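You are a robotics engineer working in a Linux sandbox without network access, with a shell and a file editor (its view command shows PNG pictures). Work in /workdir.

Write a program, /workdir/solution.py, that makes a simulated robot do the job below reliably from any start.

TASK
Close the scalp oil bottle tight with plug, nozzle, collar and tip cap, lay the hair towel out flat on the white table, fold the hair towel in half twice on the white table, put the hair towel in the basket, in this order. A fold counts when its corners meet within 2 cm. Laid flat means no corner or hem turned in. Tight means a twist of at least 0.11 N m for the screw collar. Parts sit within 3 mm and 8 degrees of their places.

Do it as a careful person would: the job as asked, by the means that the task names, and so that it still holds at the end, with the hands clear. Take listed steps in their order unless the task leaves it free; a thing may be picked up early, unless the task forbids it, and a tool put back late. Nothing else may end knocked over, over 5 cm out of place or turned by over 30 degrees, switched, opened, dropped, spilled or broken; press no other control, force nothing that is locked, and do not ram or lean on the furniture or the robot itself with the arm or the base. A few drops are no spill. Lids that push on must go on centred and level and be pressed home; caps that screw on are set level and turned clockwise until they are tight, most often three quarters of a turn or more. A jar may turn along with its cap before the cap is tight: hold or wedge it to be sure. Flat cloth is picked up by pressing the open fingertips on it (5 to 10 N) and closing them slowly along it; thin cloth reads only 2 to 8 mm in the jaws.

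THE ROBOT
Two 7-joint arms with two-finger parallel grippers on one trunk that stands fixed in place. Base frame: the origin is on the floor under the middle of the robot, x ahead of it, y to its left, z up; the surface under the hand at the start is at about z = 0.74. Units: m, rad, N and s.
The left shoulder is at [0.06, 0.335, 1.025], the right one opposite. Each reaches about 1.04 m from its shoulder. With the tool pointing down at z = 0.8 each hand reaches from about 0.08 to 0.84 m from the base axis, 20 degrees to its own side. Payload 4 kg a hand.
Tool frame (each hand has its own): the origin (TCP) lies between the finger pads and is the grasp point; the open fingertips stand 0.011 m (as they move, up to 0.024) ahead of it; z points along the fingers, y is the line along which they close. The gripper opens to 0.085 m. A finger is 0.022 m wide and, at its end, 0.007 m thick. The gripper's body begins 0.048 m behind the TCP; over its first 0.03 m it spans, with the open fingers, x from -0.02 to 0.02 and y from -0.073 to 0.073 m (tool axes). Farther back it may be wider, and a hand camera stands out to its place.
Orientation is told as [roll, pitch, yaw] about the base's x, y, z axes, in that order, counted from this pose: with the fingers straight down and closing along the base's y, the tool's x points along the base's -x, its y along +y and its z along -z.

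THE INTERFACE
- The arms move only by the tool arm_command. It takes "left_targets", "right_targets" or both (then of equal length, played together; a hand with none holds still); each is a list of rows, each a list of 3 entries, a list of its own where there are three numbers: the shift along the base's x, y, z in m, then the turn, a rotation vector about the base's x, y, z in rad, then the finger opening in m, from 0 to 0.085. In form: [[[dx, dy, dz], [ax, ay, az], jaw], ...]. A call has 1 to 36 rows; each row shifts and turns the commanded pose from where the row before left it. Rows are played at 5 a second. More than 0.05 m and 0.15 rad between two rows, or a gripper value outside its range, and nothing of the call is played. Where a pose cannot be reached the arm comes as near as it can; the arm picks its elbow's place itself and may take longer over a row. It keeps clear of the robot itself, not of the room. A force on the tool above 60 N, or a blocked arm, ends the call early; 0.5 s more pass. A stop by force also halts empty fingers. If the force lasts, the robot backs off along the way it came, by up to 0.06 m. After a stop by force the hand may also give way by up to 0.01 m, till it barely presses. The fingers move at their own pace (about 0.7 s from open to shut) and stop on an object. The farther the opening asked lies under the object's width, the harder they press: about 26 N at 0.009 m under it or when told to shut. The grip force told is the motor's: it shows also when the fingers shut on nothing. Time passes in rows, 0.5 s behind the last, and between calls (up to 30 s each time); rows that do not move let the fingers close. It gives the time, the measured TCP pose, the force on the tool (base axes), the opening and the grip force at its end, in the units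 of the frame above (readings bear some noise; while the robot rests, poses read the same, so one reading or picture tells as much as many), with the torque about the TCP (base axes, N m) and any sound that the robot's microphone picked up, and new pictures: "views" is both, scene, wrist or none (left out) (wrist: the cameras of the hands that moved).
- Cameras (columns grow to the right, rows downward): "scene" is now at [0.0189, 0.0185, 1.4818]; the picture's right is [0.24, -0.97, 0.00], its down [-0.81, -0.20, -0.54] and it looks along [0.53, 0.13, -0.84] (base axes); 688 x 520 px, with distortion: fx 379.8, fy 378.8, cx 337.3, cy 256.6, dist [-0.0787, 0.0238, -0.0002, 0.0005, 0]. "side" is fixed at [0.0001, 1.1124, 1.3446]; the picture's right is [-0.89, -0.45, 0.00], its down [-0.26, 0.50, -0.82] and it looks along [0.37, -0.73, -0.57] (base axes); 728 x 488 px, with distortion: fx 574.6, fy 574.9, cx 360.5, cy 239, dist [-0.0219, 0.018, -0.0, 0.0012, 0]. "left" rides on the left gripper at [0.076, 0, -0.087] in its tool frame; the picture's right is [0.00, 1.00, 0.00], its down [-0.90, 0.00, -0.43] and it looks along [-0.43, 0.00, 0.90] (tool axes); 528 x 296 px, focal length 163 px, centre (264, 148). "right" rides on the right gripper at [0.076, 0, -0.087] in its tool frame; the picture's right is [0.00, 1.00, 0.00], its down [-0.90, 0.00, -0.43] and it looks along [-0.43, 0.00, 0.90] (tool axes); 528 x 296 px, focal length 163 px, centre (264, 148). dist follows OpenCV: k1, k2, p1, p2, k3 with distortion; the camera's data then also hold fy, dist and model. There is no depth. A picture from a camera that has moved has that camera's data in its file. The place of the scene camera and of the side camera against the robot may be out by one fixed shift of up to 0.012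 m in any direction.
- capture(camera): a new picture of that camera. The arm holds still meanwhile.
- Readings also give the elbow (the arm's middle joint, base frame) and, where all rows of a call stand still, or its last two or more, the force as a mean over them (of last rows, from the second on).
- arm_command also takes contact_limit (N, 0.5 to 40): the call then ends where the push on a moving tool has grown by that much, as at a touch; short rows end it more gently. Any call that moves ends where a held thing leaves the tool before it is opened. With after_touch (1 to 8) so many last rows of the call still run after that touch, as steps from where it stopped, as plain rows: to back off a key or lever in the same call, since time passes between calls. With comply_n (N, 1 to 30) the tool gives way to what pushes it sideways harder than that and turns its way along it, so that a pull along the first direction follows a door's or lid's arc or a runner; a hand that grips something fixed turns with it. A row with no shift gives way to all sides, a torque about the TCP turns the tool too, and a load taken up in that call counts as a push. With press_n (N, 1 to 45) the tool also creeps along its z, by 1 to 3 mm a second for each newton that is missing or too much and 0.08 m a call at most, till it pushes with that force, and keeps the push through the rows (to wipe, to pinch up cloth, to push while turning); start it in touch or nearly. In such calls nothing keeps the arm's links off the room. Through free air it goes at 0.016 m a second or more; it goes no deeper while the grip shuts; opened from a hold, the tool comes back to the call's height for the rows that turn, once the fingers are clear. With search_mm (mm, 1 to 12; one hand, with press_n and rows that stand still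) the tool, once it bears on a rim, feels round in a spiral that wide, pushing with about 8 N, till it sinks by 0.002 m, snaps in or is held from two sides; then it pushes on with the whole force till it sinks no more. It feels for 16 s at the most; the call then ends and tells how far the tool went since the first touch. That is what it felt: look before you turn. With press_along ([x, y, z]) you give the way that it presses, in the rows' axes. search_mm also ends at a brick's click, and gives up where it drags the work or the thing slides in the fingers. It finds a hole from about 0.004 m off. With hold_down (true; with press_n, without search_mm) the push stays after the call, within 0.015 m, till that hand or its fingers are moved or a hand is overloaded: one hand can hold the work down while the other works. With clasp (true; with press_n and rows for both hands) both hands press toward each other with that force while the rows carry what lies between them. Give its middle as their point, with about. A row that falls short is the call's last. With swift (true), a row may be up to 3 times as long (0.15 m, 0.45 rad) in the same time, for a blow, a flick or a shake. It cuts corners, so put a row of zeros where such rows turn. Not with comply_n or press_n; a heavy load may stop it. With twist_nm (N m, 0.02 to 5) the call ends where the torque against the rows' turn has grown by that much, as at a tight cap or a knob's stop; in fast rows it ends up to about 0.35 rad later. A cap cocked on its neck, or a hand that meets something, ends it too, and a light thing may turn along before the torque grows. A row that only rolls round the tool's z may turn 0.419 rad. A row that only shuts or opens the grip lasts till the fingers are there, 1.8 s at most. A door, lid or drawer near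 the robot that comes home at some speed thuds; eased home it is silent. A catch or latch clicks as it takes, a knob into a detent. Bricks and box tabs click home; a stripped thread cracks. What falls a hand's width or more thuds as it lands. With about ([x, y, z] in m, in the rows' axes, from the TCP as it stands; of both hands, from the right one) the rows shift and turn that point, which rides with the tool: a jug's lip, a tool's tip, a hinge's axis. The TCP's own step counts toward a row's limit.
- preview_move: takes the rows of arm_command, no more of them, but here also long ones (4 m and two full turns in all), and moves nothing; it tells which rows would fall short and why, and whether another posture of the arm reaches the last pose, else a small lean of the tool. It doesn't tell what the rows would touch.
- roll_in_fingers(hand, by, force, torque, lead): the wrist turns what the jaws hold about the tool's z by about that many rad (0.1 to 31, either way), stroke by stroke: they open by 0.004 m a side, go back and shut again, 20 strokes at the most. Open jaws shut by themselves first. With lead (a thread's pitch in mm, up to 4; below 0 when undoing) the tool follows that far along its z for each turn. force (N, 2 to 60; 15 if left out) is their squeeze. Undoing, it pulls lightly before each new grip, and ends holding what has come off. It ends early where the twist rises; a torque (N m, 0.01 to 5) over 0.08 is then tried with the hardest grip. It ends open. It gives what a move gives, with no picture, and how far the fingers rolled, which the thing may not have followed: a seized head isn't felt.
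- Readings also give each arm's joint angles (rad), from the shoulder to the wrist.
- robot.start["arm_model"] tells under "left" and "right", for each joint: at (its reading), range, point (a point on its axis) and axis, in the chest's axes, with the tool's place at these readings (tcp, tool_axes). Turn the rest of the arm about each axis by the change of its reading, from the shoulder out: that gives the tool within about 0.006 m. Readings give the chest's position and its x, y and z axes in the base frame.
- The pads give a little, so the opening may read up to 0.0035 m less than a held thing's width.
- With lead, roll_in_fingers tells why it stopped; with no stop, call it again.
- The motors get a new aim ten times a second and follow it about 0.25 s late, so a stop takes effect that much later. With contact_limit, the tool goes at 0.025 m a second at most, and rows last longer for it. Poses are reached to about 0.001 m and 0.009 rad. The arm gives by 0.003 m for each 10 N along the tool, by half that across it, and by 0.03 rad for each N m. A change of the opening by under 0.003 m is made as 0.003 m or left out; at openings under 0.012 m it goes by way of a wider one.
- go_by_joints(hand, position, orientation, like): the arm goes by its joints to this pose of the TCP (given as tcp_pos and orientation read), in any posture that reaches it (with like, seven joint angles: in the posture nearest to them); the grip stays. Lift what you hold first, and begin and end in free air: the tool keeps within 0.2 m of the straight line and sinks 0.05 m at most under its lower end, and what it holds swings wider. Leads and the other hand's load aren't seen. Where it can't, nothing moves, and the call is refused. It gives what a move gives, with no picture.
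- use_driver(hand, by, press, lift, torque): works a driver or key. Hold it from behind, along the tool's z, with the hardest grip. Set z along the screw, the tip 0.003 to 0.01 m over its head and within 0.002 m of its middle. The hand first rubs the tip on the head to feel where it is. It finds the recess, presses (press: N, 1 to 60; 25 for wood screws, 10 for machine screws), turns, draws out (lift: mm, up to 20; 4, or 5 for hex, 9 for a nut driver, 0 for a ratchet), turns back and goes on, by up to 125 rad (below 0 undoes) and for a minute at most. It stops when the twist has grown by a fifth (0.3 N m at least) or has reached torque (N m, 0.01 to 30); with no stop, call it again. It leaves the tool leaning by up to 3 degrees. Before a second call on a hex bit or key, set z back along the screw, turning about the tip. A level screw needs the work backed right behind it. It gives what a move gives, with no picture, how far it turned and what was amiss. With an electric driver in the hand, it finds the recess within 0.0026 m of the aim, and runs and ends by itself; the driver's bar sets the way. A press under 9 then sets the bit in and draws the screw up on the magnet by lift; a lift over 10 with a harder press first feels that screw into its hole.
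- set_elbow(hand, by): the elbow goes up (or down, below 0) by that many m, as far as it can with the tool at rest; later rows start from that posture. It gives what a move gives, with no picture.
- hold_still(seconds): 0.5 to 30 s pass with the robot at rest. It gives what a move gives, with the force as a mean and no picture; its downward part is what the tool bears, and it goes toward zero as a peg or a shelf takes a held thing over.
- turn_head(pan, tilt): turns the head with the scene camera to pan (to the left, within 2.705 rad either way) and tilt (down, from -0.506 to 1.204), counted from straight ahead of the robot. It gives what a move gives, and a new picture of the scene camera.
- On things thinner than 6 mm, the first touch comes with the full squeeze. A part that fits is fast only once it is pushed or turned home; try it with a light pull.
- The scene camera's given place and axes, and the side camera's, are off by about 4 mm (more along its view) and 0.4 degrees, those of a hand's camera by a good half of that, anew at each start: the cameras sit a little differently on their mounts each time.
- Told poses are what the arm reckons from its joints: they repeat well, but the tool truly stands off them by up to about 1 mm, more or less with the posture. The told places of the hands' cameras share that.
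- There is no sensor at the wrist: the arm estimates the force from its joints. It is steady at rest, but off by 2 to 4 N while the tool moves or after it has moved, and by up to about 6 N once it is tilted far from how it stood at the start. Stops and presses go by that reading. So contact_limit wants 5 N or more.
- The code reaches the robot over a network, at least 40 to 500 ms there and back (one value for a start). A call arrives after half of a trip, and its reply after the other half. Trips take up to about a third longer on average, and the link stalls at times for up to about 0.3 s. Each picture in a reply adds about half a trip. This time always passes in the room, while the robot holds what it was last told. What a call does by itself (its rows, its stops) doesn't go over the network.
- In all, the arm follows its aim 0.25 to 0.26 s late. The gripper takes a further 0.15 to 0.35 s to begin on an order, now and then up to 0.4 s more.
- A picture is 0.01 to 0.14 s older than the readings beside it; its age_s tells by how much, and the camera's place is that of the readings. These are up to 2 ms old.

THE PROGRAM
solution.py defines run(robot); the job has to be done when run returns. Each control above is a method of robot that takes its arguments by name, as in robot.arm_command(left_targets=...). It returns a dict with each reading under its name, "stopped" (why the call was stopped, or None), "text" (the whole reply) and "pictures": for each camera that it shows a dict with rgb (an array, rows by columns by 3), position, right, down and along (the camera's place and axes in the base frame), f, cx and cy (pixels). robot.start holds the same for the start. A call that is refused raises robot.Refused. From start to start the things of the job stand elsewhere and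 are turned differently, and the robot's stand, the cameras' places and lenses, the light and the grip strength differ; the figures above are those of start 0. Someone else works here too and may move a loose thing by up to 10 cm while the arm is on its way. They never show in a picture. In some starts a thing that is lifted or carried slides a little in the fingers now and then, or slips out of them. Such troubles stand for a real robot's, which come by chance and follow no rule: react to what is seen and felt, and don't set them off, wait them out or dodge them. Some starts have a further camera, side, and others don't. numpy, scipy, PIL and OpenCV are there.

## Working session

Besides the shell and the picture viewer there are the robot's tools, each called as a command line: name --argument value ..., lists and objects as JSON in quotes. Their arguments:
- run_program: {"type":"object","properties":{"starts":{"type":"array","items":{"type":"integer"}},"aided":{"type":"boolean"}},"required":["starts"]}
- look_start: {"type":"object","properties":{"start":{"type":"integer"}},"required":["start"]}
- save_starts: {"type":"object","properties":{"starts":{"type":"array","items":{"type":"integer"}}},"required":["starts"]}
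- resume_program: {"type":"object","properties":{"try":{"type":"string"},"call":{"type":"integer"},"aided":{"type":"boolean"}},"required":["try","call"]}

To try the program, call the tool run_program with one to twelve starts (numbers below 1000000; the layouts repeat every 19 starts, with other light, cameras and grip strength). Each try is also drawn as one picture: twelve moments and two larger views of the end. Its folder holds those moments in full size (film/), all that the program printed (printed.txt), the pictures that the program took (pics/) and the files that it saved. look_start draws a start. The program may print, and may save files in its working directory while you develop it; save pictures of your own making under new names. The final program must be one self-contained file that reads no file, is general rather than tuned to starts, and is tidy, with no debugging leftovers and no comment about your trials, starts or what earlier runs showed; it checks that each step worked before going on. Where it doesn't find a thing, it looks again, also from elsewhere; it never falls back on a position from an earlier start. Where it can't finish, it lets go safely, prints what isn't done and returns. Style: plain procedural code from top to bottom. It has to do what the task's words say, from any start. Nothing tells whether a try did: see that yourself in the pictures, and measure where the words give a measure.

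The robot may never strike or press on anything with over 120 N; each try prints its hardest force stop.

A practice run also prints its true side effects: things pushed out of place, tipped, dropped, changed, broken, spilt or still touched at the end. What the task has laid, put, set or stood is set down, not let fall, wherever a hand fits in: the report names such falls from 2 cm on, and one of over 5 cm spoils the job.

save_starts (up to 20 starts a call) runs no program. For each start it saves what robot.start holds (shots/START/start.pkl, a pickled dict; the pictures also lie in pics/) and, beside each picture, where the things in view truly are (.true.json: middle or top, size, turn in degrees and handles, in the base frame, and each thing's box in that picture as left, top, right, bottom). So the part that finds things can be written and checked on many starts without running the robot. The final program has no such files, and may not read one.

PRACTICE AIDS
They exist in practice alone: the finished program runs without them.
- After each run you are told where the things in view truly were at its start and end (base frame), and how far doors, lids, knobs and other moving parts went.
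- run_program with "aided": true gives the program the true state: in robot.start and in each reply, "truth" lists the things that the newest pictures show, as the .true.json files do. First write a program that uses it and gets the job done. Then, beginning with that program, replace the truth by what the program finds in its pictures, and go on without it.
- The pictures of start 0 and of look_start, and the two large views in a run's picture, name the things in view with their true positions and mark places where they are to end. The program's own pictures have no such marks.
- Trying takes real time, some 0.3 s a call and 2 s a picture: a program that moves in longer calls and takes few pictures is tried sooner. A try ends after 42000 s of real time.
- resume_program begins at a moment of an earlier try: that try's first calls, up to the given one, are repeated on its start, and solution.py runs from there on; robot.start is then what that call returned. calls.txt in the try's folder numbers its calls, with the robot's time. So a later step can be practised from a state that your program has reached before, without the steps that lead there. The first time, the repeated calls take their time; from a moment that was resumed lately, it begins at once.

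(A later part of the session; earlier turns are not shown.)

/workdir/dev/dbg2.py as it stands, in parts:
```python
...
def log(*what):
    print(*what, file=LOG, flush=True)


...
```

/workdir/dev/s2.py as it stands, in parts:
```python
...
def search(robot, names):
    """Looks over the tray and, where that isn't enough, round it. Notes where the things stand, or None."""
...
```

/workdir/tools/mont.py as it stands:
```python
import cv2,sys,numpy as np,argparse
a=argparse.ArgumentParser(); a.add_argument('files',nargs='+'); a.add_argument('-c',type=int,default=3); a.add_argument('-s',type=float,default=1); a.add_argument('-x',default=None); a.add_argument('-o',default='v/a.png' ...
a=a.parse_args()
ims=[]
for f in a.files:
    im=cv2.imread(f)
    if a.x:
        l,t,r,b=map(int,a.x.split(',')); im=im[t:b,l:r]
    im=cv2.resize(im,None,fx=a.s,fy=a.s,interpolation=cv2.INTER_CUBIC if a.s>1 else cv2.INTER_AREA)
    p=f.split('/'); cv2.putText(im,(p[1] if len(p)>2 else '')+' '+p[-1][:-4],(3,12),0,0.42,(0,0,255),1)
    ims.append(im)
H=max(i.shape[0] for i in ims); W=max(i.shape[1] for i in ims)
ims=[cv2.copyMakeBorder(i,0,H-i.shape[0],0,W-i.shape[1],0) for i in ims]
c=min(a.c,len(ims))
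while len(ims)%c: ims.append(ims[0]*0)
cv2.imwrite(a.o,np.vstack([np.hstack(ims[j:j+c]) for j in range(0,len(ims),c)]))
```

```bash
cd /workdir; cat > tools/t32.py <<'E'
import sys,re,glob,json,numpy as np
J=lambda a:json.dumps(np.round(a).astype(int).tolist()).replace(' ','')
for d in sorted(glob.glob('runs/%s_start*'%sys.argv[1]),key=lambda s:int(s.split('start')[1])):
    L=open(d+'/log.txt').read().split('\n'); acts=[]; last=None; out=[]; order=None; prev=None
    for i,l in enumerate(L):
        m=re.search(r'(look \d+|PINCHED|LANDED|LEFT)(?: (\w+) tcp (\[.*?\]) w ([\d.]+))? [\d.]+ (\[\[.*?\]\])',l)
        if m: last=np.array(json.loads(m.group(5)))
        if l.startswith('ACTION'): acts.append({'tip':'T','diagonal':'D'}.get(l.split()[1]) or ('N' if l.split()[2]=='0.0' else 'L')+('' if l.split()[3]=='True' else '?'))
        for k in ('MISSED','RECOVER','SPOILT','CAP','STOP'):
            if l.startswith(k): acts.append(k)
        if l.startswith('FLAT') and last is not None:
            acts.append('FLAT@%.0f'%float(l.split()[1]))
            mid=last.mean(0); key=[(p[1]>mid[1],p[0]>mid[0]) for p in last]
            order=[key.index(k) for k in ((True,True),(True,False),(False,False),(False,True))]
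        if l.startswith('FOLD'): acts.append(l[3:5]+re.sub(r'\s+',',',L[i+1][9:].replace('0.','')))
        if last is None or order is None: continue
        c=last[order]
        if l.startswith('FOLD1'): out.append('\n     F1 L%s R%s'%(J((c[1]-c[0])[:2]),J((c[2]-c[3])[:2])))
        if m and m.group(2):
            t=np.array(json.loads(m.group(3))); w=float(m.group(4))*1000; tag=m.group(2); e=(c-c[0])[1:,:2]
            if m.group(1)=='PINCHED': out.append('\n     %s w%.1f z%s'%(tag,w,J((c[:,2]-t[2])[2 if tag=='F2' else 0:])))
            if m.group(1)=='LANDED': out.append('land w%.1f '%w+('tcp%s'%J(t[:2]-c[0,:2]) if tag=='F2' else 'z%s'%J(c[:,2]-t[2])))
            if m.group(1)=='LEFT':
                out.append('-> x%s y%s z%s =%d'%(J(e[:,0]),J(e[:,1]),J(c[:,2]-740),round(np.linalg.norm(c[:,None,:2]-c[:,:2],axis=2).max())))
                if tag!='F2': out.append('  dx%s dy%s'%(J((e-prev)[:,0]),J((e-prev)[:,1])))
                prev=e
    print(d.split('start')[1],L[0][6:],' '.join(acts),' '.join(out))
E
python3 tools/t32.py 052
```

```text
57 12 0.012 0.03 T D N? L FLAT@185 STOP D1[224,297,219,308],0056 D2[231,148,221,158],0071 
     F1 L[0,15] R[-4,17] 
     F2 w7.3 z[-5,-8] land w5.3 tcp[30,-23] -> x[0,3,14] y[14,8,2] z[3,11,16,21] =18 
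     C w17.1 z[-26,-14,13,25] land w14.3 z[-33,-27,14,25] -> x[-10,-8,-8] y[8,7,-6] z[3,8,15,22] =14   dx[-10,-11,-22] dy[-6,-1,-8] 
     D w14.8 z[-27,-17,10,39] land w13.7 z[-25,-15,22,28] -> x[2,0,2] y[15,10,-3] z[3,8,14,23] =18   dx[12,8,10] dy[7,3,3] 
     E w16.8 z[-19,-7,0,39] land w15.1 z[-21,-10,-3,42] -> x[1,1,-1] y[14,11,-6] z[3,9,15,21] =20   dx[-1,1,-3] dy[-1,1,-3] 
     A w16.0 z[-18,-5,4,19] land w14.0 z[-25,0,11,33] -> x[-1,-1,0] y[13,10,-5] z[3,10,15,20] =18   dx[-2,-2,1] dy[-1,-1,1] 
     B w14.8 z[-12,6,14,33] land w14.0 z[-15,10,18,38] -> x[-8,-10,-9] y[10,6,-10] z[7,14,20,24] =20   dx[-7,-9,-9] dy[-3,-4,-5]
58 17 0.009 0.03 T D N? STOP L FLAT@184 D1[224,299,221,303],0068 D2[234,15,224,152],0067 
     F1 L[-2,10] R[-4,11] 
     F2 w7.5 z[-3,-11] land w6.8 tcp[26,-28] -> x[-3,0,5] y[11,12,7] z[3,9,17,22] =12 
     C w16.1 z[-23,-5,20,37] land w14.0 z[-22,-2,20,33] -> x[-5,-2,1] y[10,11,2] z[3,9,15,21] =11   dx[-2,-2,-4] dy[-1,-1,-5] 
     D w15.6 z[-12,-7,19,27] land w12.7 z[-12,-5,25,26] -> x[4,7,9] y[18,18,10] z[3,4,10,18] =19   dx[9,9,8] dy[8,7,8] 
     E w16.1 z[-23,-18,12,32] land w13.5 z[-25,-6,28,37] -> x[-17,-16,-16] y[17,18,10] z[3,3,11,18] =24   dx[-21,-23,-25] dy[-1,0,0] 
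     A w14.3 z[-29,-23,20,39] land w13.5 z[-24,-14,19,39] -> x[-15,-16,-15] y[19,14,4] z[3,3,14,19] =24   dx[2,0,1] dy[2,-4,-6] 
     B w14.3 z[-26,-29,-18,1] land w12.7 z[-29,-31,-16,4] -> x[-16,-17,-17] y[18,17,4] z[7,7,13,19] =24   dx[-1,-1,-2] dy[-1,3,0]
60 8 0.012 0.024 T D N? L FLAT@177 D1[225,296,219,307],007 D2[229,151,224,156],0075 
     F1 L[2,14] R[-6,15] 
     F2 w7.1 z[-6,-5] land w5.2 tcp[31,-17] -> x[2,6,7] y[15,13,3] z[3,5,16,22] =15 
     D w17.6 z[-29,-19,11,29] land w13.2 z[-32,-21,13,32] -> x[0,8,4] y[13,14,-1] z[3,8,18,23] =16   dx[-2,2,-3] dy[-2,1,-4] 
     E w17.6 z[-24,-24,4,44] land w16.4 z[-22,-19,7,50] -> x[-6,1,-4] y[11,12,-3] z[3,7,17,22] =16   dx[-6,-7,-8] dy[-2,-2,-2] 
     A w13.6 z[-23,-20,16,37] land w12.7 z[-23,-8,19,38] -> x[-13,-9,-10] y[8,9,-6] z[3,6,16,22] =15   dx[-7,-10,-6] dy[-3,-3,-3] 
     B w14.0 z[-18,-6,7,36] land w13.6 z[-22,-2,10,35] -> x[-14,-15,-17] y[9,7,-8] z[3,5,15,21] =19   dx[-1,-6,-7] dy[1,-2,-2] 
     C w14.0 z[-16,-14,2,36] land w13.6 z[-16,-6,10,33] -> x[-12,-11,-11] y[11,9,-6] z[7,9,20,25] =17   dx[2,4,6] dy[2,2,2]
61 14 0.012 0.03 T D N? L FLAT@180 D1[224,296,22,306],0057 D2[23,148,227,157],0079 SPOILT 
     F1 L[0,11] R[-4,14] 
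     F2 w6.8 z[-6,-8] land w5.2 tcp[26,-27] -> x[-2,1,-2] y[12,5,-5] z[3,8,17,21] =17 
     E w16.8 z[-16,-9,8,11] land w13.7 z[-24,-4,11,12] -> x[-13,-8,-17] y[13,6,-10] z[3,6,16,19] =23   dx[-11,-9,-15] dy[1,1,-5] 
     A w14.8 z[-20,-8,13,14] land w12.3 z[-24,-6,9,11] -> x[-20,-18,-22] y[12,3,-13] z[3,3,13,16] =26   dx[-7,-10,-5] dy[-1,-3,-3] 
     B w15.6 z[-24,-26,-6,-4] land w13.3 z[-33,-30,-9,-2] -> x[-13,-12,-14] y[12,6,-8] z[3,3,12,15] =20   dx[7,6,8] dy[0,3,5] 
     C w12.0 z[-29,-31,14,38] land w10.4 z[-23,-23,5,24] -> x[-17,-18,-19] y[16,4,-11] z[3,3,12,16] =27   dx[-4,-6,-5] dy[4,-2,-3]
63 16 0.012 0.03 T D N? D STOP MISSED D STOP MISSED T D N? STOP L FLAT@344 D1[225,296,221,31,],0063 T D N? L FLAT@563 CAP 
     F1 L[2,13] R[-3,19]
65 8 0.012 0.024 T D STOP N? D STOP RECOVER T D N? L FLAT@357 D1[224,298,22,304],0061 D2[224,153,223,154],0078 CAP STOP 
     F1 L[0,12] R[0,16] 
     F2 w7.1 z[-3,-23] land w4.8 tcp[25,-27] -> x[1,1,4] y[11,14,-14] z[3,8,13,22] =28 
     D w18.3 z[-23,5,14,25] land w16.8 z[-16,1,12,16] -> x[4,5,5] y[10,14,-5] z[4,8,13,22] =19   dx[3,4,1] dy[-1,0,9] 
     E w16.4 z[-17,0,5,41]
66 1 0.009 0.024 T D N? D N L FLAT@261 D1[225,3,223,301],0048 D2[24,151,226,158],0083 CAP STOP 
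     F1 L[-6,3] R[-3,11] 
     F2 w6.8 z[3,-8] land w6.8 tcp[22,-22] -> x[-6,-1,-1] y[4,26,18] z[3,9,8,19] =26 
     B w13.0 z[-28,-20,0,13] land w12.2 z[-25,-13,5,17] -> x[-8,0,-2] y[6,32,19] z[3,6,4,16] =32   dx[-2,1,-1] dy[2,6,1] 
     C w17.3 z[-30,-9,7,26] land w15.8 z[-33,-8,3,28] -> x[-7,-2,-6] y[2,27,11] z[3,10,7,18] =27   dx[1,-2,-4] dy[-4,-5,-8] 
     D w14.8 z[-25,-13,8,27] land w13.7 z[-25,-8,12,27] -> x[-3,1,0] y[5,26,12] z[3,9,8,19] =26   dx[4,3,6] dy[3,-1,1] 
     E w14.4 z[-31,-19,-17,31]
67 3 0.009 0.024 T D STOP N? L FLAT@176 D1[219,298,224,298],0042 D2[23,15,231,16,],0126 
     F1 L[-5,3] R[2,6] 
     F2 w5.5 z[10,-8] land w5.3 tcp[23,-31] -> x[-6,-2,-11] y[3,11,-14] z[3,9,16,19] =27 
     D w16.8 z[-25,-14,18,26] land w13.6 z[-23,-9,11,27] -> x[-5,-1,-5] y[4,11,-12] z[3,9,15,20] =23   dx[1,1,6] dy[1,0,2] 
     E w15.6 z[-9,0,12,12] land w14.0 z[-14,5,10,9] -> x[-13,-13,-18] y[1,5,-20] z[3,8,14,19] =27   dx[-8,-12,-13] dy[-3,-6,-8] 
     A w15.2 z[-18,0,7,10] land w12.9 z[-28,1,5,7] -> x[-16,-18,-20] y[1,3,-22] z[3,5,10,16] =30   dx[-3,-5,-2] dy[0,-2,-2] 
     B w14.7 z[-19,-7,-1,11] land w12.9 z[-32,-7,-1,6] -> x[-17,-18,-19] y[2,5,-21] z[3,4,10,16] =28   dx[-1,0,1] dy[1,2,1] 
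     C w12.9 z[-25,-12,-1,4] land w12.0 z[-37,-6,-4,2] -> x[-74,-74,-75] y[10,12,-14] z[7,7,13,19] =76   dx[-57,-56,-56] dy[8,7,7]
69 13 0.009 0.03 T D N? L N L FLAT@266 STOP D1[224,298,222,301],0036 D2[228,15,228,154],0073 CAP STOP 
     F1 L[-2,7] R[-4,10] 
     F2 w7.6 z[3,-25] land w6.4 tcp[26,-31] -> x[-2,1,3] y[7,10,2] z[3,10,16,27] =10 
     D w14.4 z[-25,-8,9,31] land w13.6 z[-23,-2,11,32] -> x[-4,-2,-2] y[6,9,-3] z[3,10,16,23] =12   dx[-2,-3,-5] dy[-1,-1,-5] 
     E w16.0 z[-19,-8,3,29] land w13.2 z[-28,-1,8,28] -> x[-15,-16,-14] y[13,10,-1] z[3,7,14,19] =20   dx[-11,-14,-12] dy[7,1,2] 
     A w15.2 z[-22,-21,-5,14] land w13.6 z[-41,-12,9,10] -> x[-23,-23,-24] y[9,6,-8] z[3,3,9,15] =25   dx[-8,-7,-10] dy[-4,-4,-7] 
     B w14.0 z[-27,1,12,19] land w12.4 z[-33,-7,11,15] -> x[-22,-23,-23] y[9,6,-11] z[3,3,9,16] =25   dx[1,0,1] dy[0,0,-3] 
     C w9.6 z[-27,-31,-2,33] land w8.8 z[-37,-35,7,35]
70 13 0.009 0.03 T D N? D MISSED STOP STOP D STOP MISSED T D N? L FLAT@342 D1[222,298,221,3,],0045 D2[227,151,224,153],0071 CAP 
     F1 L[-2,6] R[0,10] 
     F2 w6.8 z[6,-26] land w6.8 tcp[25,-37] -> x[-1,1,-1] y[6,12,-6] z[3,9,18,23] =18 
     D w18.4 z[-21,-9,8,28] land w14.4 z[-23,-8,6,30] -> x[-2,-5,-5] y[6,14,-4] z[3,9,15,23] =18   dx[-1,-6,-4] dy[0,2,2] 
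     E w17.7 z[-14,2,5,11] land w16.0 z[-15,0,7,12] -> x[3,1,-1] y[10,15,-4] z[3,9,15,22] =19   dx[5,6,4] dy[4,1,0] 
     A w16.7 z[-19,6,13,35] land w15.2 z[-23,3,10,23] -> x[28,13,12] y[22,18,-3] z[3,3,10,19] =36   dx[25,12,13] dy[12,3,1]
72 15 0.009 0.03 T D N? L FLAT@198 D1[226,297,219,306],0063 D2[228,15,222,158],0064 
     F1 L[2,14] R[-6,14] 
     F2 w6.8 z[-6,-5] land w5.5 tcp[28,-32] -> x[2,3,9] y[14,7,1] z[3,8,17,22] =15 
     A w14.7 z[-27,-6,5,35] land w14.1 z[-32,-5,1,33] -> x[-5,-6,-4] y[14,9,-3] z[3,8,16,21] =17   dx[-7,-9,-13] dy[0,2,-4] 
     B w14.3 z[-21,-17,-4,29] land w13.2 z[-20,-11,8,38] -> x[1,2,3] y[22,15,-1] z[3,7,15,20] =23   dx[6,8,7] dy[8,6,2] 
     C w16.1 z[-26,-3,14,33] land w14.3 z[-29,2,18,26] -> x[-5,-3,-3] y[16,9,-9] z[3,7,15,20] =25   dx[-6,-5,-6] dy[-6,-6,-8] 
     D w16.5 z[-30,-16,13,28] land w12.8 z[-33,-8,20,29] -> x[-10,-1,0] y[12,8,-10] z[3,9,17,21] =24   dx[-5,2,3] dy[-4,-1,-1] 
     E w16.5 z[-22,-21,5,36] land w13.6 z[-25,-12,9,36] -> x[-7,-7,-11] y[24,15,-6] z[7,10,18,23] =30   dx[3,-6,-11] dy[12,7,4]
74 18 0.012 0.03 T D N? L FLAT@179 D1[224,298,222,305],0066 D2[228,147,221,154],0075 SPOILT 
     F1 L[-4,9] R[-4,11] 
     F2 w6.0 z[-4,-23] land w6.0 tcp[22,-30] -> x[-4,-1,-1] y[8,7,-9] z[3,9,16,30] =17 
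     D w16.1 z[-29,-21,8,37] land w12.0 z[-29,-21,7,34] -> x[-6,-3,-5] y[3,5,-12] z[3,9,18,29] =17   dx[-2,-2,-4] dy[-5,-2,-3] 
     E w14.4 z[-23,-10,3,4] land w13.7 z[-22,-6,6,2] -> x[-16,-16,-23] y[9,7,-12] z[3,4,12,21] =26   dx[-10,-13,-18] dy[6,2,0] 
     A w14.9 z[-25,-8,1,9] land w12.4 z[-28,-8,8,8] -> x[-15,-20,-20] y[14,6,-15] z[3,5,12,20] =29   dx[1,-4,3] dy[5,-1,-3] 
     B w13.2 z[-29,-21,-9,-10] land w11.5 z[-38,-21,-7,-10] -> x[-17,-20,-20] y[-1,7,-13] z[3,3,23,35] =24   dx[-2,0,0] dy[-15,1,2]
```

```bash
cd /workdir
for s in 57 58 63 65 66 67 69 70; do echo == $s; grep -E "^STOP|^ACTION|^MISSED|^RECOVER|^FLAT|^pinched" runs/052_start$s/log.txt | cut -c1-170 | awk '/^FLAT/{print;exit} /^pinched/{printf "   [%s w %s]", $6, $(NF-1); next} {print}'; done; python3 tools/mont.py runs/052_start{63,65,66,70}/look0[2-7].png -c 6 -s 0.8
```

```text
== 57
ACTION tip
   [l w 0.0064]ACTION diagonal
   [l w 0.0076]   [r w 0.0053]ACTION hem 0.0 False 0.079 0.03
   [l w 0.0053]   [r w 0.0059]ACTION hem -1.6 True 0.027 0.001
   [l w 0.0059]   [r w 0.0045]FLAT 184.8
== 58
ACTION tip
   [l w 0.0065]ACTION diagonal
   [l w 0.0148]   [r w 0.006]ACTION hem 0.0 False 0.099 0.036
STOP 104.7 stopped in row 9 (right hand): the held thing left the tool; the commanded pose is now the measured one stopped in row 9 (right hand): the held thing left the 
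   [l w 0.0044]   [r w 0.0057]ACTION hem -1.6 True 0.031 0.002
   [l w 0.0052]   [r w 0.0039]FLAT 183.5
== 63
ACTION tip
   [l w 0.006]ACTION diagonal
   [l w 0.0148]   [r w 0.0064]ACTION hem 0.0 False 0.089 0.03
   [l w 0.0056]   [r w 0.0064]ACTION diagonal
STOP 136.4 stopped in row 15 (left hand): the arm was blocked (arm near the other arm); the commanded pose is now the measured one left hand out of reach, approached as f
MISSED
ACTION diagonal
STOP 156.6 stopped in row 15 (left hand): the arm was blocked (arm near the other arm); the commanded pose is now the measured one left hand out of reach, approached as f
MISSED
ACTION tip
   [l w far:]ACTION diagonal
   [l w far:]   [r w far:]ACTION hem 0.0 False 0.061 0.007
STOP 256.8 stopped in row 8 (right hand): the held thing left the tool; the commanded pose is now the measured one stops so far: 2 stopped in row 8 (right hand): the held
   [l w far:]   [r w far:]ACTION hem -1.6 True 0.018 -0.002
   [l w far:]   [r w far:]FLAT 343.8
== 65
ACTION tip
   [l w 0.0052]ACTION diagonal
STOP 60.6 stopped in row 7 (left hand): the held thing left the tool; the commanded pose is now the measured one stopped in row 7 (left hand): the held thing left the too
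   [l w 0.014]   [r w 0.0064]ACTION hem 0.0 False 0.091 0.038
   [l w 0.0032]   [r w 0.0064]ACTION diagonal
   [l w 20]   [r w 20]STOP 162.7 stopped in row 27 (right hand): the held thing left the tool; the commanded pose is now the measured one stopped in row 27 (right hand): the held thing left th
RECOVER
ACTION tip
   [l w 0.0043]ACTION diagonal
   [l w 0.006]   [r w 0.0041]ACTION hem 0.0 False 0.077 0.035
   [l w 0.0043]   [r w 0.0048]ACTION hem -1.6 True 0.026 0.003
   [l w 0.006]   [r w 0.0043]FLAT 356.8
== 66
ACTION tip
   [l w 0.0061]ACTION diagonal
   [l w 0.0144]   [r w 0.0047]ACTION hem 0.0 False 0.11 0.041
   [l w 0.0072]   [r w 0.0043]ACTION diagonal
   [l w 0.0047]   [r w 0.0072]ACTION hem 0.0 True 0.033 0.015
   [l w 0.0047]   [r w 0.0083]ACTION hem -1.6 True 0.037 0.016
   [l w 0.0047]   [r w 0.0043]FLAT 261.3
== 67
ACTION tip
   [l w 0.0071]ACTION diagonal
STOP 63.5 stopped in row 8 (left hand): the held thing left the tool; the commanded pose is now the measured one stopped in row 8 (left hand): the held thing left the too
   [l w 0.006]   [r w 0.0053]ACTION hem 0.0 False 0.103 0.061
   [l w 0.0044]   [r w 0.0048]ACTION hem -1.6 True 0.033 0.002
   [l w 0.0044]   [r w 0.0039]FLAT 176.5
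== 69
ACTION tip
   [l w 0.006]ACTION diagonal
   [l w 0.0084]   [r w 0.0064]ACTION hem 0.0 False 0.073 0.029
   [l w 0.0048]   [r w 0.0072]ACTION hem -1.6 True 0.024 -0.004
   [l w 0.0036]   [r w 0.004]ACTION hem 0.0 True 0.01 0.004
   [l w 0.006]   [r w 0.004]ACTION hem -1.6 True 0.027 0.019
   [l w 0.0068]   [r w 0.0048]FLAT 265.6
== 70
ACTION tip
   [l w 0.0065]ACTION diagonal
   [l w 0.0148]   [r w 0.0065]ACTION hem 0.0 False 0.074 0.028
   [l w 0.0051]   [r w 0.0148]ACTION diagonal
MISSED
STOP 143.0 stopped in row 4 (left hand): the arm was blocked (arm near the other arm); the commanded pose is now the measured one stops so far: 1 stopped in row 4 (left h
STOP 144.0 stopped in row 1 (left hand): the arm was blocked (arm near the other arm); the commanded pose is now the measured one stops so far: 2 stopped in row 1 (left h
ACTION diagonal
STOP 163.0 stopped in row 15 (left hand): the arm was blocked (arm near the other arm); the commanded pose is now the measured one stops so far: 3 stopped in row 15 (left
MISSED
ACTION tip
   [l w far:]ACTION diagonal
   [l w far:]   [r w far:]ACTION hem 0.0 False 0.066 0.028
   [l w far:]   [r w far:]ACTION hem -1.6 True 0.028 0.003
   [l w far:]   [r w far:]FLAT 342.0
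```

View /workdir/v/a.png

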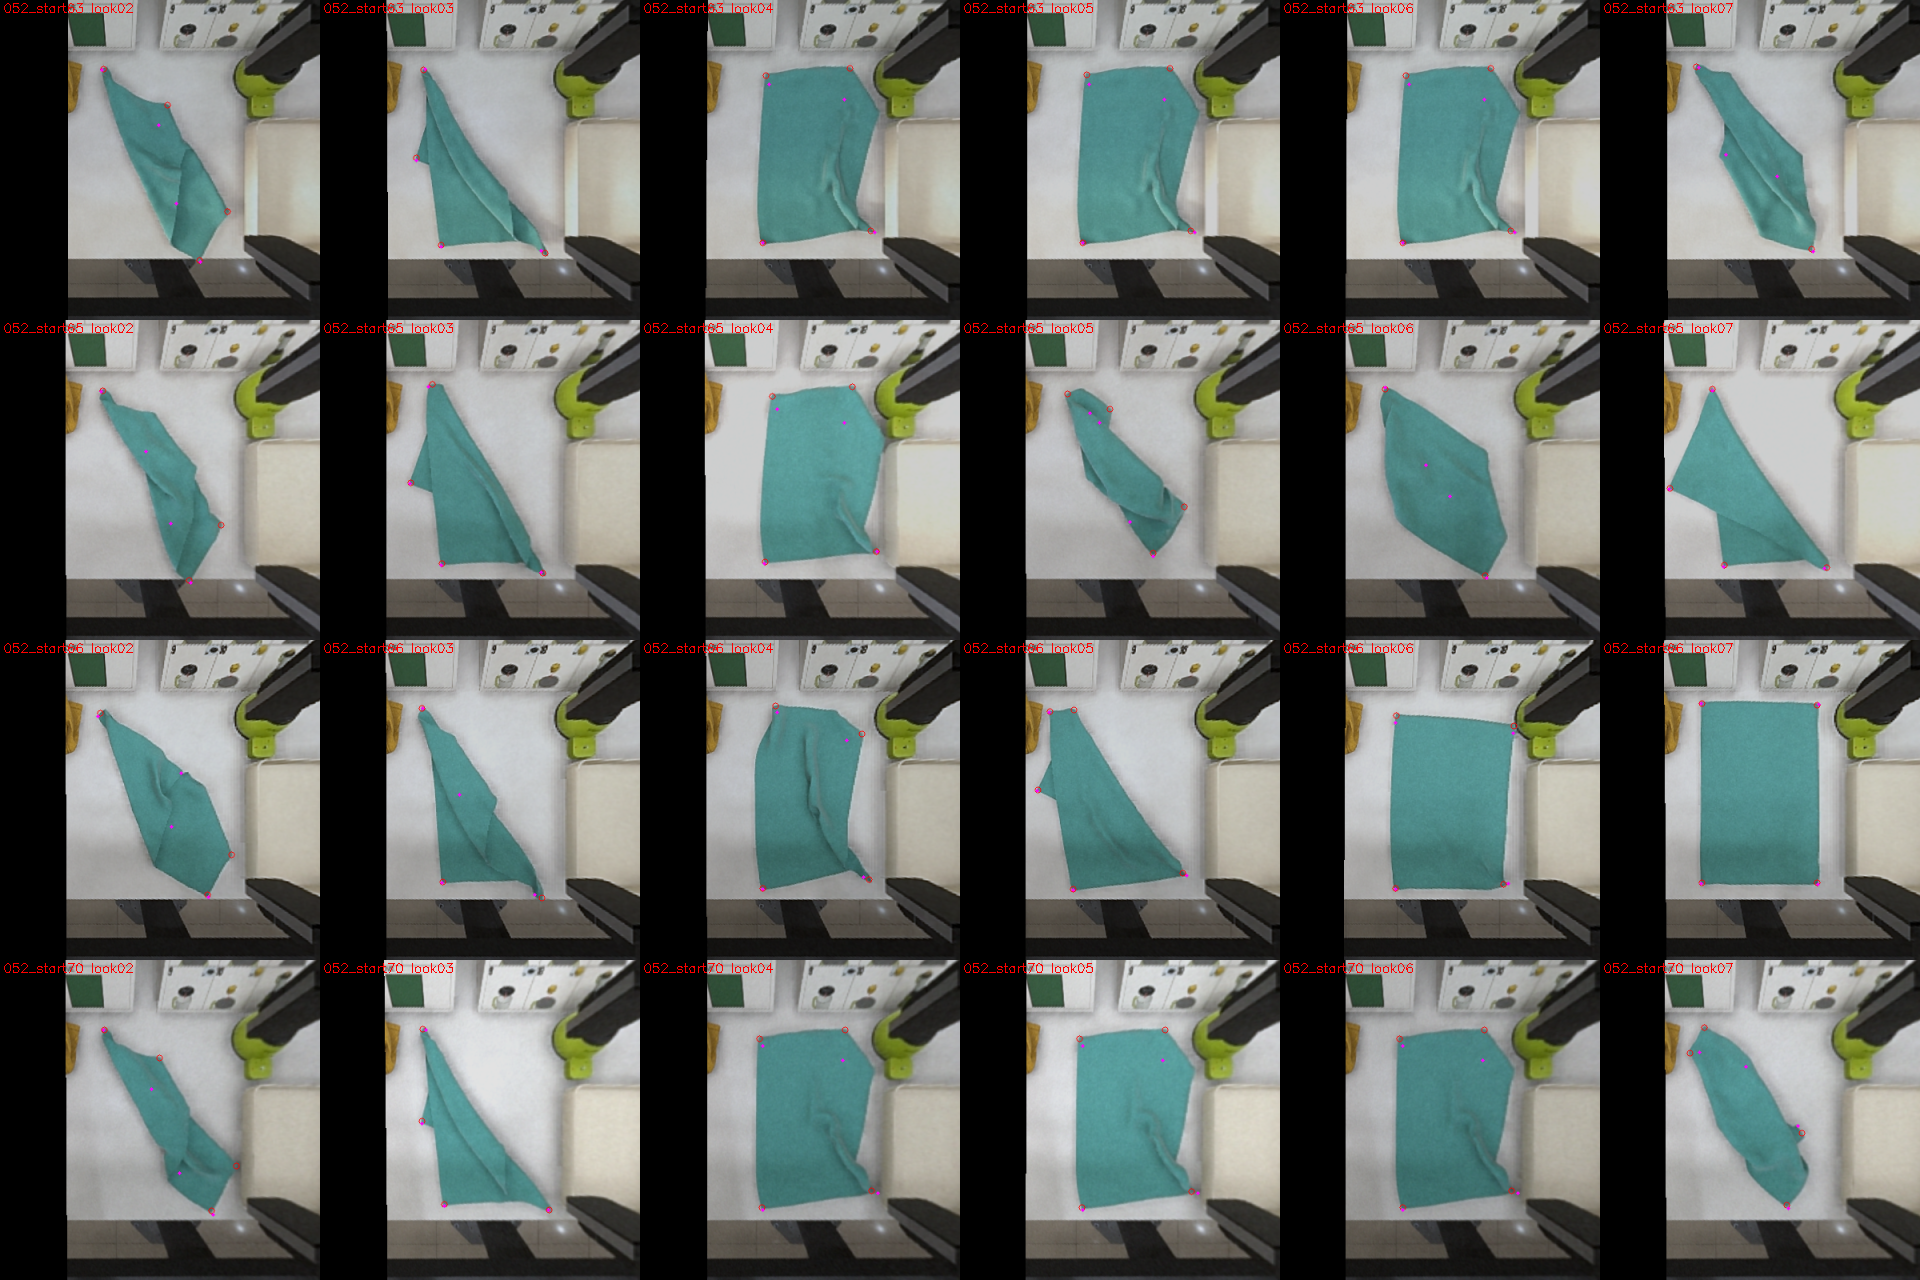

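```bash
cd /workdir; ls; wc -l dev/s*.py dev/dbg2.py; cat dev/s1.py
```

```text
__pycache__
dev
pics
runs
shots
solution.py
start0
tools
v
  217 dev/s1.py
  264 dev/s2.py
  207 dev/s3.py
  433 dev/s4.py
   44 dev/s5.py
   48 dev/see.py
   94 dev/dbg2.py
 1307 total
"""Closes the scalp oil bottle, then lays the hair towel out flat, folds it twice and puts it in the basket.

Places are in the base frame, in m and rad. The left hand fits the bottle's parts while the right one holds the bottle.
The towel is taken up and trailed out until it lies flat; each fold is aimed at the corners that the hands' cameras see.
"""
import itertools

import cv2
import numpy as np
from scipy import ndimage, optimize
from scipy.spatial.transform import Rotation

HANDS = ("left", "right")
SHOULDER = {"left": np.array([0.06, 0.335, 1.025]), "right": np.array([0.06, -0.335, 1.025])}
DOWN = np.diag([-1.0, 1.0, -1.0])
OPEN = 0.085
LENS = np.array([0.076, 0.0, -0.087])
LENS_AXES = np.array([[0.0, 1.0, 0.0], [-0.903, 0.0, -0.43], [-0.43, 0.0, 0.903]])

TABLE, TRAY_FLOOR, CLEAR = 0.74, 0.744, 0.93
CELL = 0.002

# Tones are limits of lightness, redness and blueness. Step is how much yellower a dish is than the table.
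DISHES = {
    "tray": dict(sides=(0.22, 0.13), rim=0.748, step=0.3, tones=[(4.6, 6), (-0.05, 0.22), (-1, -0.2)]),
    "basket": dict(sides=(0.31, 0.23), rim=0.785, step=0.05, tones=[(4.8, 6), (-0.05, 0.1), (-0.25, 0.03)]),
}

# Width is what the fingers grip, tips is how high over the thing's foot they end, and seat is how high over the bottle's
# foot a part's foot sits. Disc and ring are the height and radius of its coloured face and of its sharpest round edge.
RED, GREEN = [(3, 6), (0.5, 3), (-0.6, 0.3)], [(4, 6), (-2, -0.2), (-1.2, -0.2)]
BLACK, PALE = [(2, 4.55), (-0.2, 0.4), (-0.8, 0.3)], [(4.6, 6), (-0.15, 0.2), (-0.35, 0.2)]
AMBER = [(4.3, 6), (0.19, 0.5), (-1.2, -0.3)]
ROUND = {
    "bottle": dict(width=0.042, tips=0.04, seat=0.0, height=0.1, disc=(0.072, 0.021), ring=(0.1, 0.0105), tones=AMBER),
    "plug": dict(width=0.011, tips=0.012, seat=0.091, height=0.019, disc=(0.01, 0.01), ring=(0.01, 0.01), tones=RED),
    "nozzle": dict(width=0.017, tips=0.004, seat=0.102, height=0.038, disc=(0.005, 0.01), ring=(0.002, 0.011), tones=PALE),
    "collar": dict(width=0.03, tips=0.008, seat=0.0895, height=0.019, disc=(0.015, 0.015), ring=(0.019, 0.015), tones=BLACK),
    "cap": dict(width=0.014, tips=0.0075, seat=0.131, height=0.016, disc=(0.012, 0.007), ring=(0.016, 0.007), tones=GREEN),
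    "closed bottle": dict(width=0.03, tips=0.0975, seat=0.0, height=0.147, disc=(0.143, 0.007), ring=(0.1085, 0.015), tones=GREEN),
}
PARTS = ("plug", "nozzle", "collar", "cap")

# The towel's sides, and how far from a side hem the fingers pinch and how much of the cloth stays beyond them.
LONG, SHORT = 0.454, 0.297
SLANT = np.arctan2(SHORT, LONG)
INSET, FLAP = 0.027, 0.035

# The towel after no, one and two folds: its sides along x and y, the slack on them, how far its outline may stray from
# them, where it lies from the towel's place and the height from which it is looked at.
SHAPES = (dict(sides=[LONG, SHORT], slack=0.012, gap=0.012, middle=(0, 0), height=1.12),
          dict(sides=[0.222, 0.3], slack=0.01, gap=0.016, middle=(-0.08, 0), height=1.02),
          dict(sides=[0.23, 0.155], slack=0.013, gap=0.016, middle=(-0.08, 0.07), height=0.98))

now = {}
place = {}
jaws = {"left": OPEN, "right": OPEN}
stretch = {"left": 0.722, "right": 0.722}
mounts = {}
whites = {}


# Geometry

def rot(vector):
    return Rotation.from_rotvec(vector).as_matrix()


def unit(vector):
    return np.asarray(vector, float) / (np.linalg.norm(vector) + 1e-12)


def heading(vector):
    return float(np.arctan2(vector[1], vector[0]))


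def toward(angle):
    return np.array([np.cos(angle), np.sin(angle)])


def across(vector):
    return np.array([-vector[1], vector[0]])


def spun(vector, angle):
    return rot([0, 0, angle])[:2, :2] @ vector


def nearest_turn(angle, wanted, period=2 * np.pi):
    return angle + period * np.round((wanted - angle) / period)


def least_gap(points, others):
    return np.linalg.norm(np.reshape(points, (-1, 1, 2)) - np.reshape(others, (-1, 2)), axis=2).min(initial=1.0)


def at_height(xy, z):
    return np.concatenate([xy, np.full((*xy.shape[:-1], 1), z)], -1)


def grid(middle, size, cell=CELL, turn=0.0):
    steps = np.arange(-size / 2, size / 2, cell)
    return middle + steps[:, None, None] * toward(turn) + steps[:, None] * across(toward(turn))


# Pictures

def table_colour(rgb):
    """The colour in which a camera shows the white table, the palest part of its picture, even if most of it is burnt out."""
    pale = rgb.min(2)
    usable = rgb[(pale > 0.7 * np.percentile(pale, 92)) & (rgb.max(2) < 253)]
    return np.median(usable / usable[:, 2:], axis=0) * np.percentile(rgb[..., 2], 92)


def mount_error(picture):
    """How far a hand's camera sits off its told place, in its own axes, from the edges of the open finger pads."""
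    tip, root, near, far, inner, middle, outer = 0.0098, -0.0246, 0.0098, -0.0095, 0.0423, 0.0454, 0.0506
    edges = np.array([[(near, inner, tip), (near, outer, tip)], [(near, middle, root), (near, outer, root)],
                      [(near, middle, tip), (near, middle, root)], [(near, outer, tip), (near, outer, root)],
                      [(far, inner, tip), (far, inner, root)], [(near, inner, tip), (far, inner, tip)]])
    edges = (np.concatenate([edges, edges * [1, -1, 1]]) - LENS) @ LENS_AXES.T
    points = edges[:, :1] + np.linspace(0.15, 0.85, 12)[:, None] * (edges[:, 1:] - edges[:, :1])
    light = np.sqrt(picture["rgb"].mean(2) + 4.0)
    slopes = [ndimage.gaussian_filter(light, 1.0, order=order) for order in ((0, 1), (1, 0))]

    def misfit(error):
        seen = points - error
        at = picture["f"] * seen[..., :2] / seen[..., 2:] + [picture["cx"] - 0.5, picture["cy"] - 0.5]
        slope = np.stack([ndimage.map_coordinates(part, [at[..., 1], at[..., 0]], order=1).mean(1) for part in slopes], 1)
        along = at[:, -1] - at[:, 0]
        steep = np.abs(slope[:, 0] * along[:, 1] - slope[:, 1] * along[:, 0]) / np.linalg.norm(along, axis=1)
        return -np.sum(np.log(steep + 0.15))

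    steps = np.arange(-0.006, 0.0061, 0.001)
    return refined(misfit, np.array(min(itertools.product(steps, steps, 1.5 * steps), key=misfit)))


def refined(misfit, first):
    simplex = first + 0.0006 * np.eye(len(first) + 1, len(first))
    return optimize.minimize(misfit, first, method="Nelder-Mead", options={"initial_simplex": simplex, "xatol": 2e-5}).x


def sample(picture, xy, z):
    """The colours that a hand's camera shows at places of one height; NaN where it doesn't show them."""
    seen = (at_height(xy, z) - picture["position"]) @ picture["axes"].T
    scale = picture["f"] / np.where(seen[..., 2] > 0.01, seen[..., 2], np.nan)
    at = np.nan_to_num([picture["cy"] + scale * seen[..., 1] - 0.5, picture["cx"] + scale * seen[..., 0] - 0.5], nan=-9)
    return np.stack([ndimage.map_coordinates(picture["rgb"][..., i], at, float, order=1, cval=np.nan) for i in range(3)], -1)


def tones(rgb):
    """Lightness, redness and blueness, as logarithms."""
    red, green, blue = np.moveaxis(np.log(rgb + 12.0), -1, 0)
    return np.stack([green, red - green, blue - green], -1)


def within(tone, limits):
    low, high = np.transpose(limits)
    return ((low < tone) & (tone < high)).all(-1)


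def front_edge(picture, behind):
    """The x of the table's front edge: a long step from dark to white before a place. Or None."""
    xy = grid(behind - [0.15, 0], 0.5)
    light = np.nan_to_num(sample(picture, xy, TABLE)[..., 1] / 200, nan=2)
    step = np.median((light[6:] - light[:-6]) * (np.abs(light[6:] - 1) < 0.4), axis=1)
    return xy[3:-3, 0, 0][step > 0.7 * step.max()].mean() if step.max() > 0.15 else None


def find_dish(picture, dish, middle, size):
    """The middle and heading of the tray or the basket: a rectangle that is yellower than what lies round it. Or None."""
    cell, best, found = 0.004, 0.42, None
    half = np.round(np.array(dish["sides"]) / 2 / cell).astype(int)
    for turn in np.radians(np.arange(-90, 90, 2)):
        xy = grid(middle, size, cell, turn)
        tone = tones(sample(picture, xy, dish["rim"]))
        floor = ndimage.uniform_filter(1.0 * within(tone, dish["tones"]), 2 * half - 6)
        blue, sides = ndimage.gaussian_filter(tone[..., 2], 1.2), []
        for axis, way in itertools.product((0, 1), (1, -1)):
            step = np.nan_to_num(np.roll(blue, -2 * way, axis) - np.roll(blue, 2 * way, axis))
            side = ndimage.uniform_filter1d(np.tanh(step / dish["step"]), 2 * half[1 - axis] - 10, 1 - axis)
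            sides.append(np.roll(side, -way * half[axis], axis).clip(0))
        score = floor * np.sqrt(np.mean(sides, 0) * np.sort(sides, 0)[1])
        if score.max() > best:
            best, found = score.max(), (xy[np.unravel_index(score.argmax(), score.shape)], turn)
    log("   dish", dish["sides"], found, round(best, 2))
    return found


def find_round(picture, thing, foot, middle, size):
    """The place of the bottle or a part: a disc of its size and colour, with other colours on all sides. Or None."""
    z, radius = thing["disc"]
    xy, offsets = grid(middle, size, 0.001), grid(np.zeros(2), 0.07, 0.001)
    before_fingers = dict(picture, rgb=picture["rgb"][:round(picture["cy"] + 0.08 * picture["f"])])
    tone = tones(sample(before_fingers, xy, foot + z))
    own, apart = 1.0 * within(tone, thing["tones"]), np.linalg.norm(offsets, axis=2)
    disc, ring = apart < radius, (apart > radius + 0.003) & (apart < radius + 0.012)
    sides = [ring & (offsets @ way > 0.7 * apart) for way in toward(np.arange(8) * np.pi / 4).T]
    like_it = np.max([cv2.filter2D(own + np.isnan(tone[..., 0]), -1, side / side.sum()) for side in sides], 0)
    score = cv2.filter2D(own, -1, disc / disc.sum()) - like_it
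    log("   round", thing["width"], round(score.max(), 2), xy[np.unravel_index(score.argmax(), score.shape)].round(4))
    return xy[np.unravel_index(score.argmax(), score.shape)] if score.max() > 0.4 else None


def round_middle(picture, thing, foot, near):
    """The middle of a round thing seen from straight above, and the share of its edges that run round it."""
    z, radius = thing["ring"]
    rings = np.arange(0.45 * radius, radius + 0.003, 0.0005)[:, None, None] * toward(np.arange(48) * np.pi / 24).T

    def edges(xy):
        return np.nan_to_num(np.diff(tones(sample(picture, xy + rings, foot + z)), axis=0)) * [0.5, 1, 1]

    def blur(xy):
        return -np.sum(edges(xy).mean(axis=1) ** 2)

    best = refined(blur, min(grid(near, 0.012, 0.0015).reshape(-1, 2), key=blur))
    return best, -blur(best) / (np.sum((edges(best) ** 2).mean(axis=1)) + 1e-9)
```

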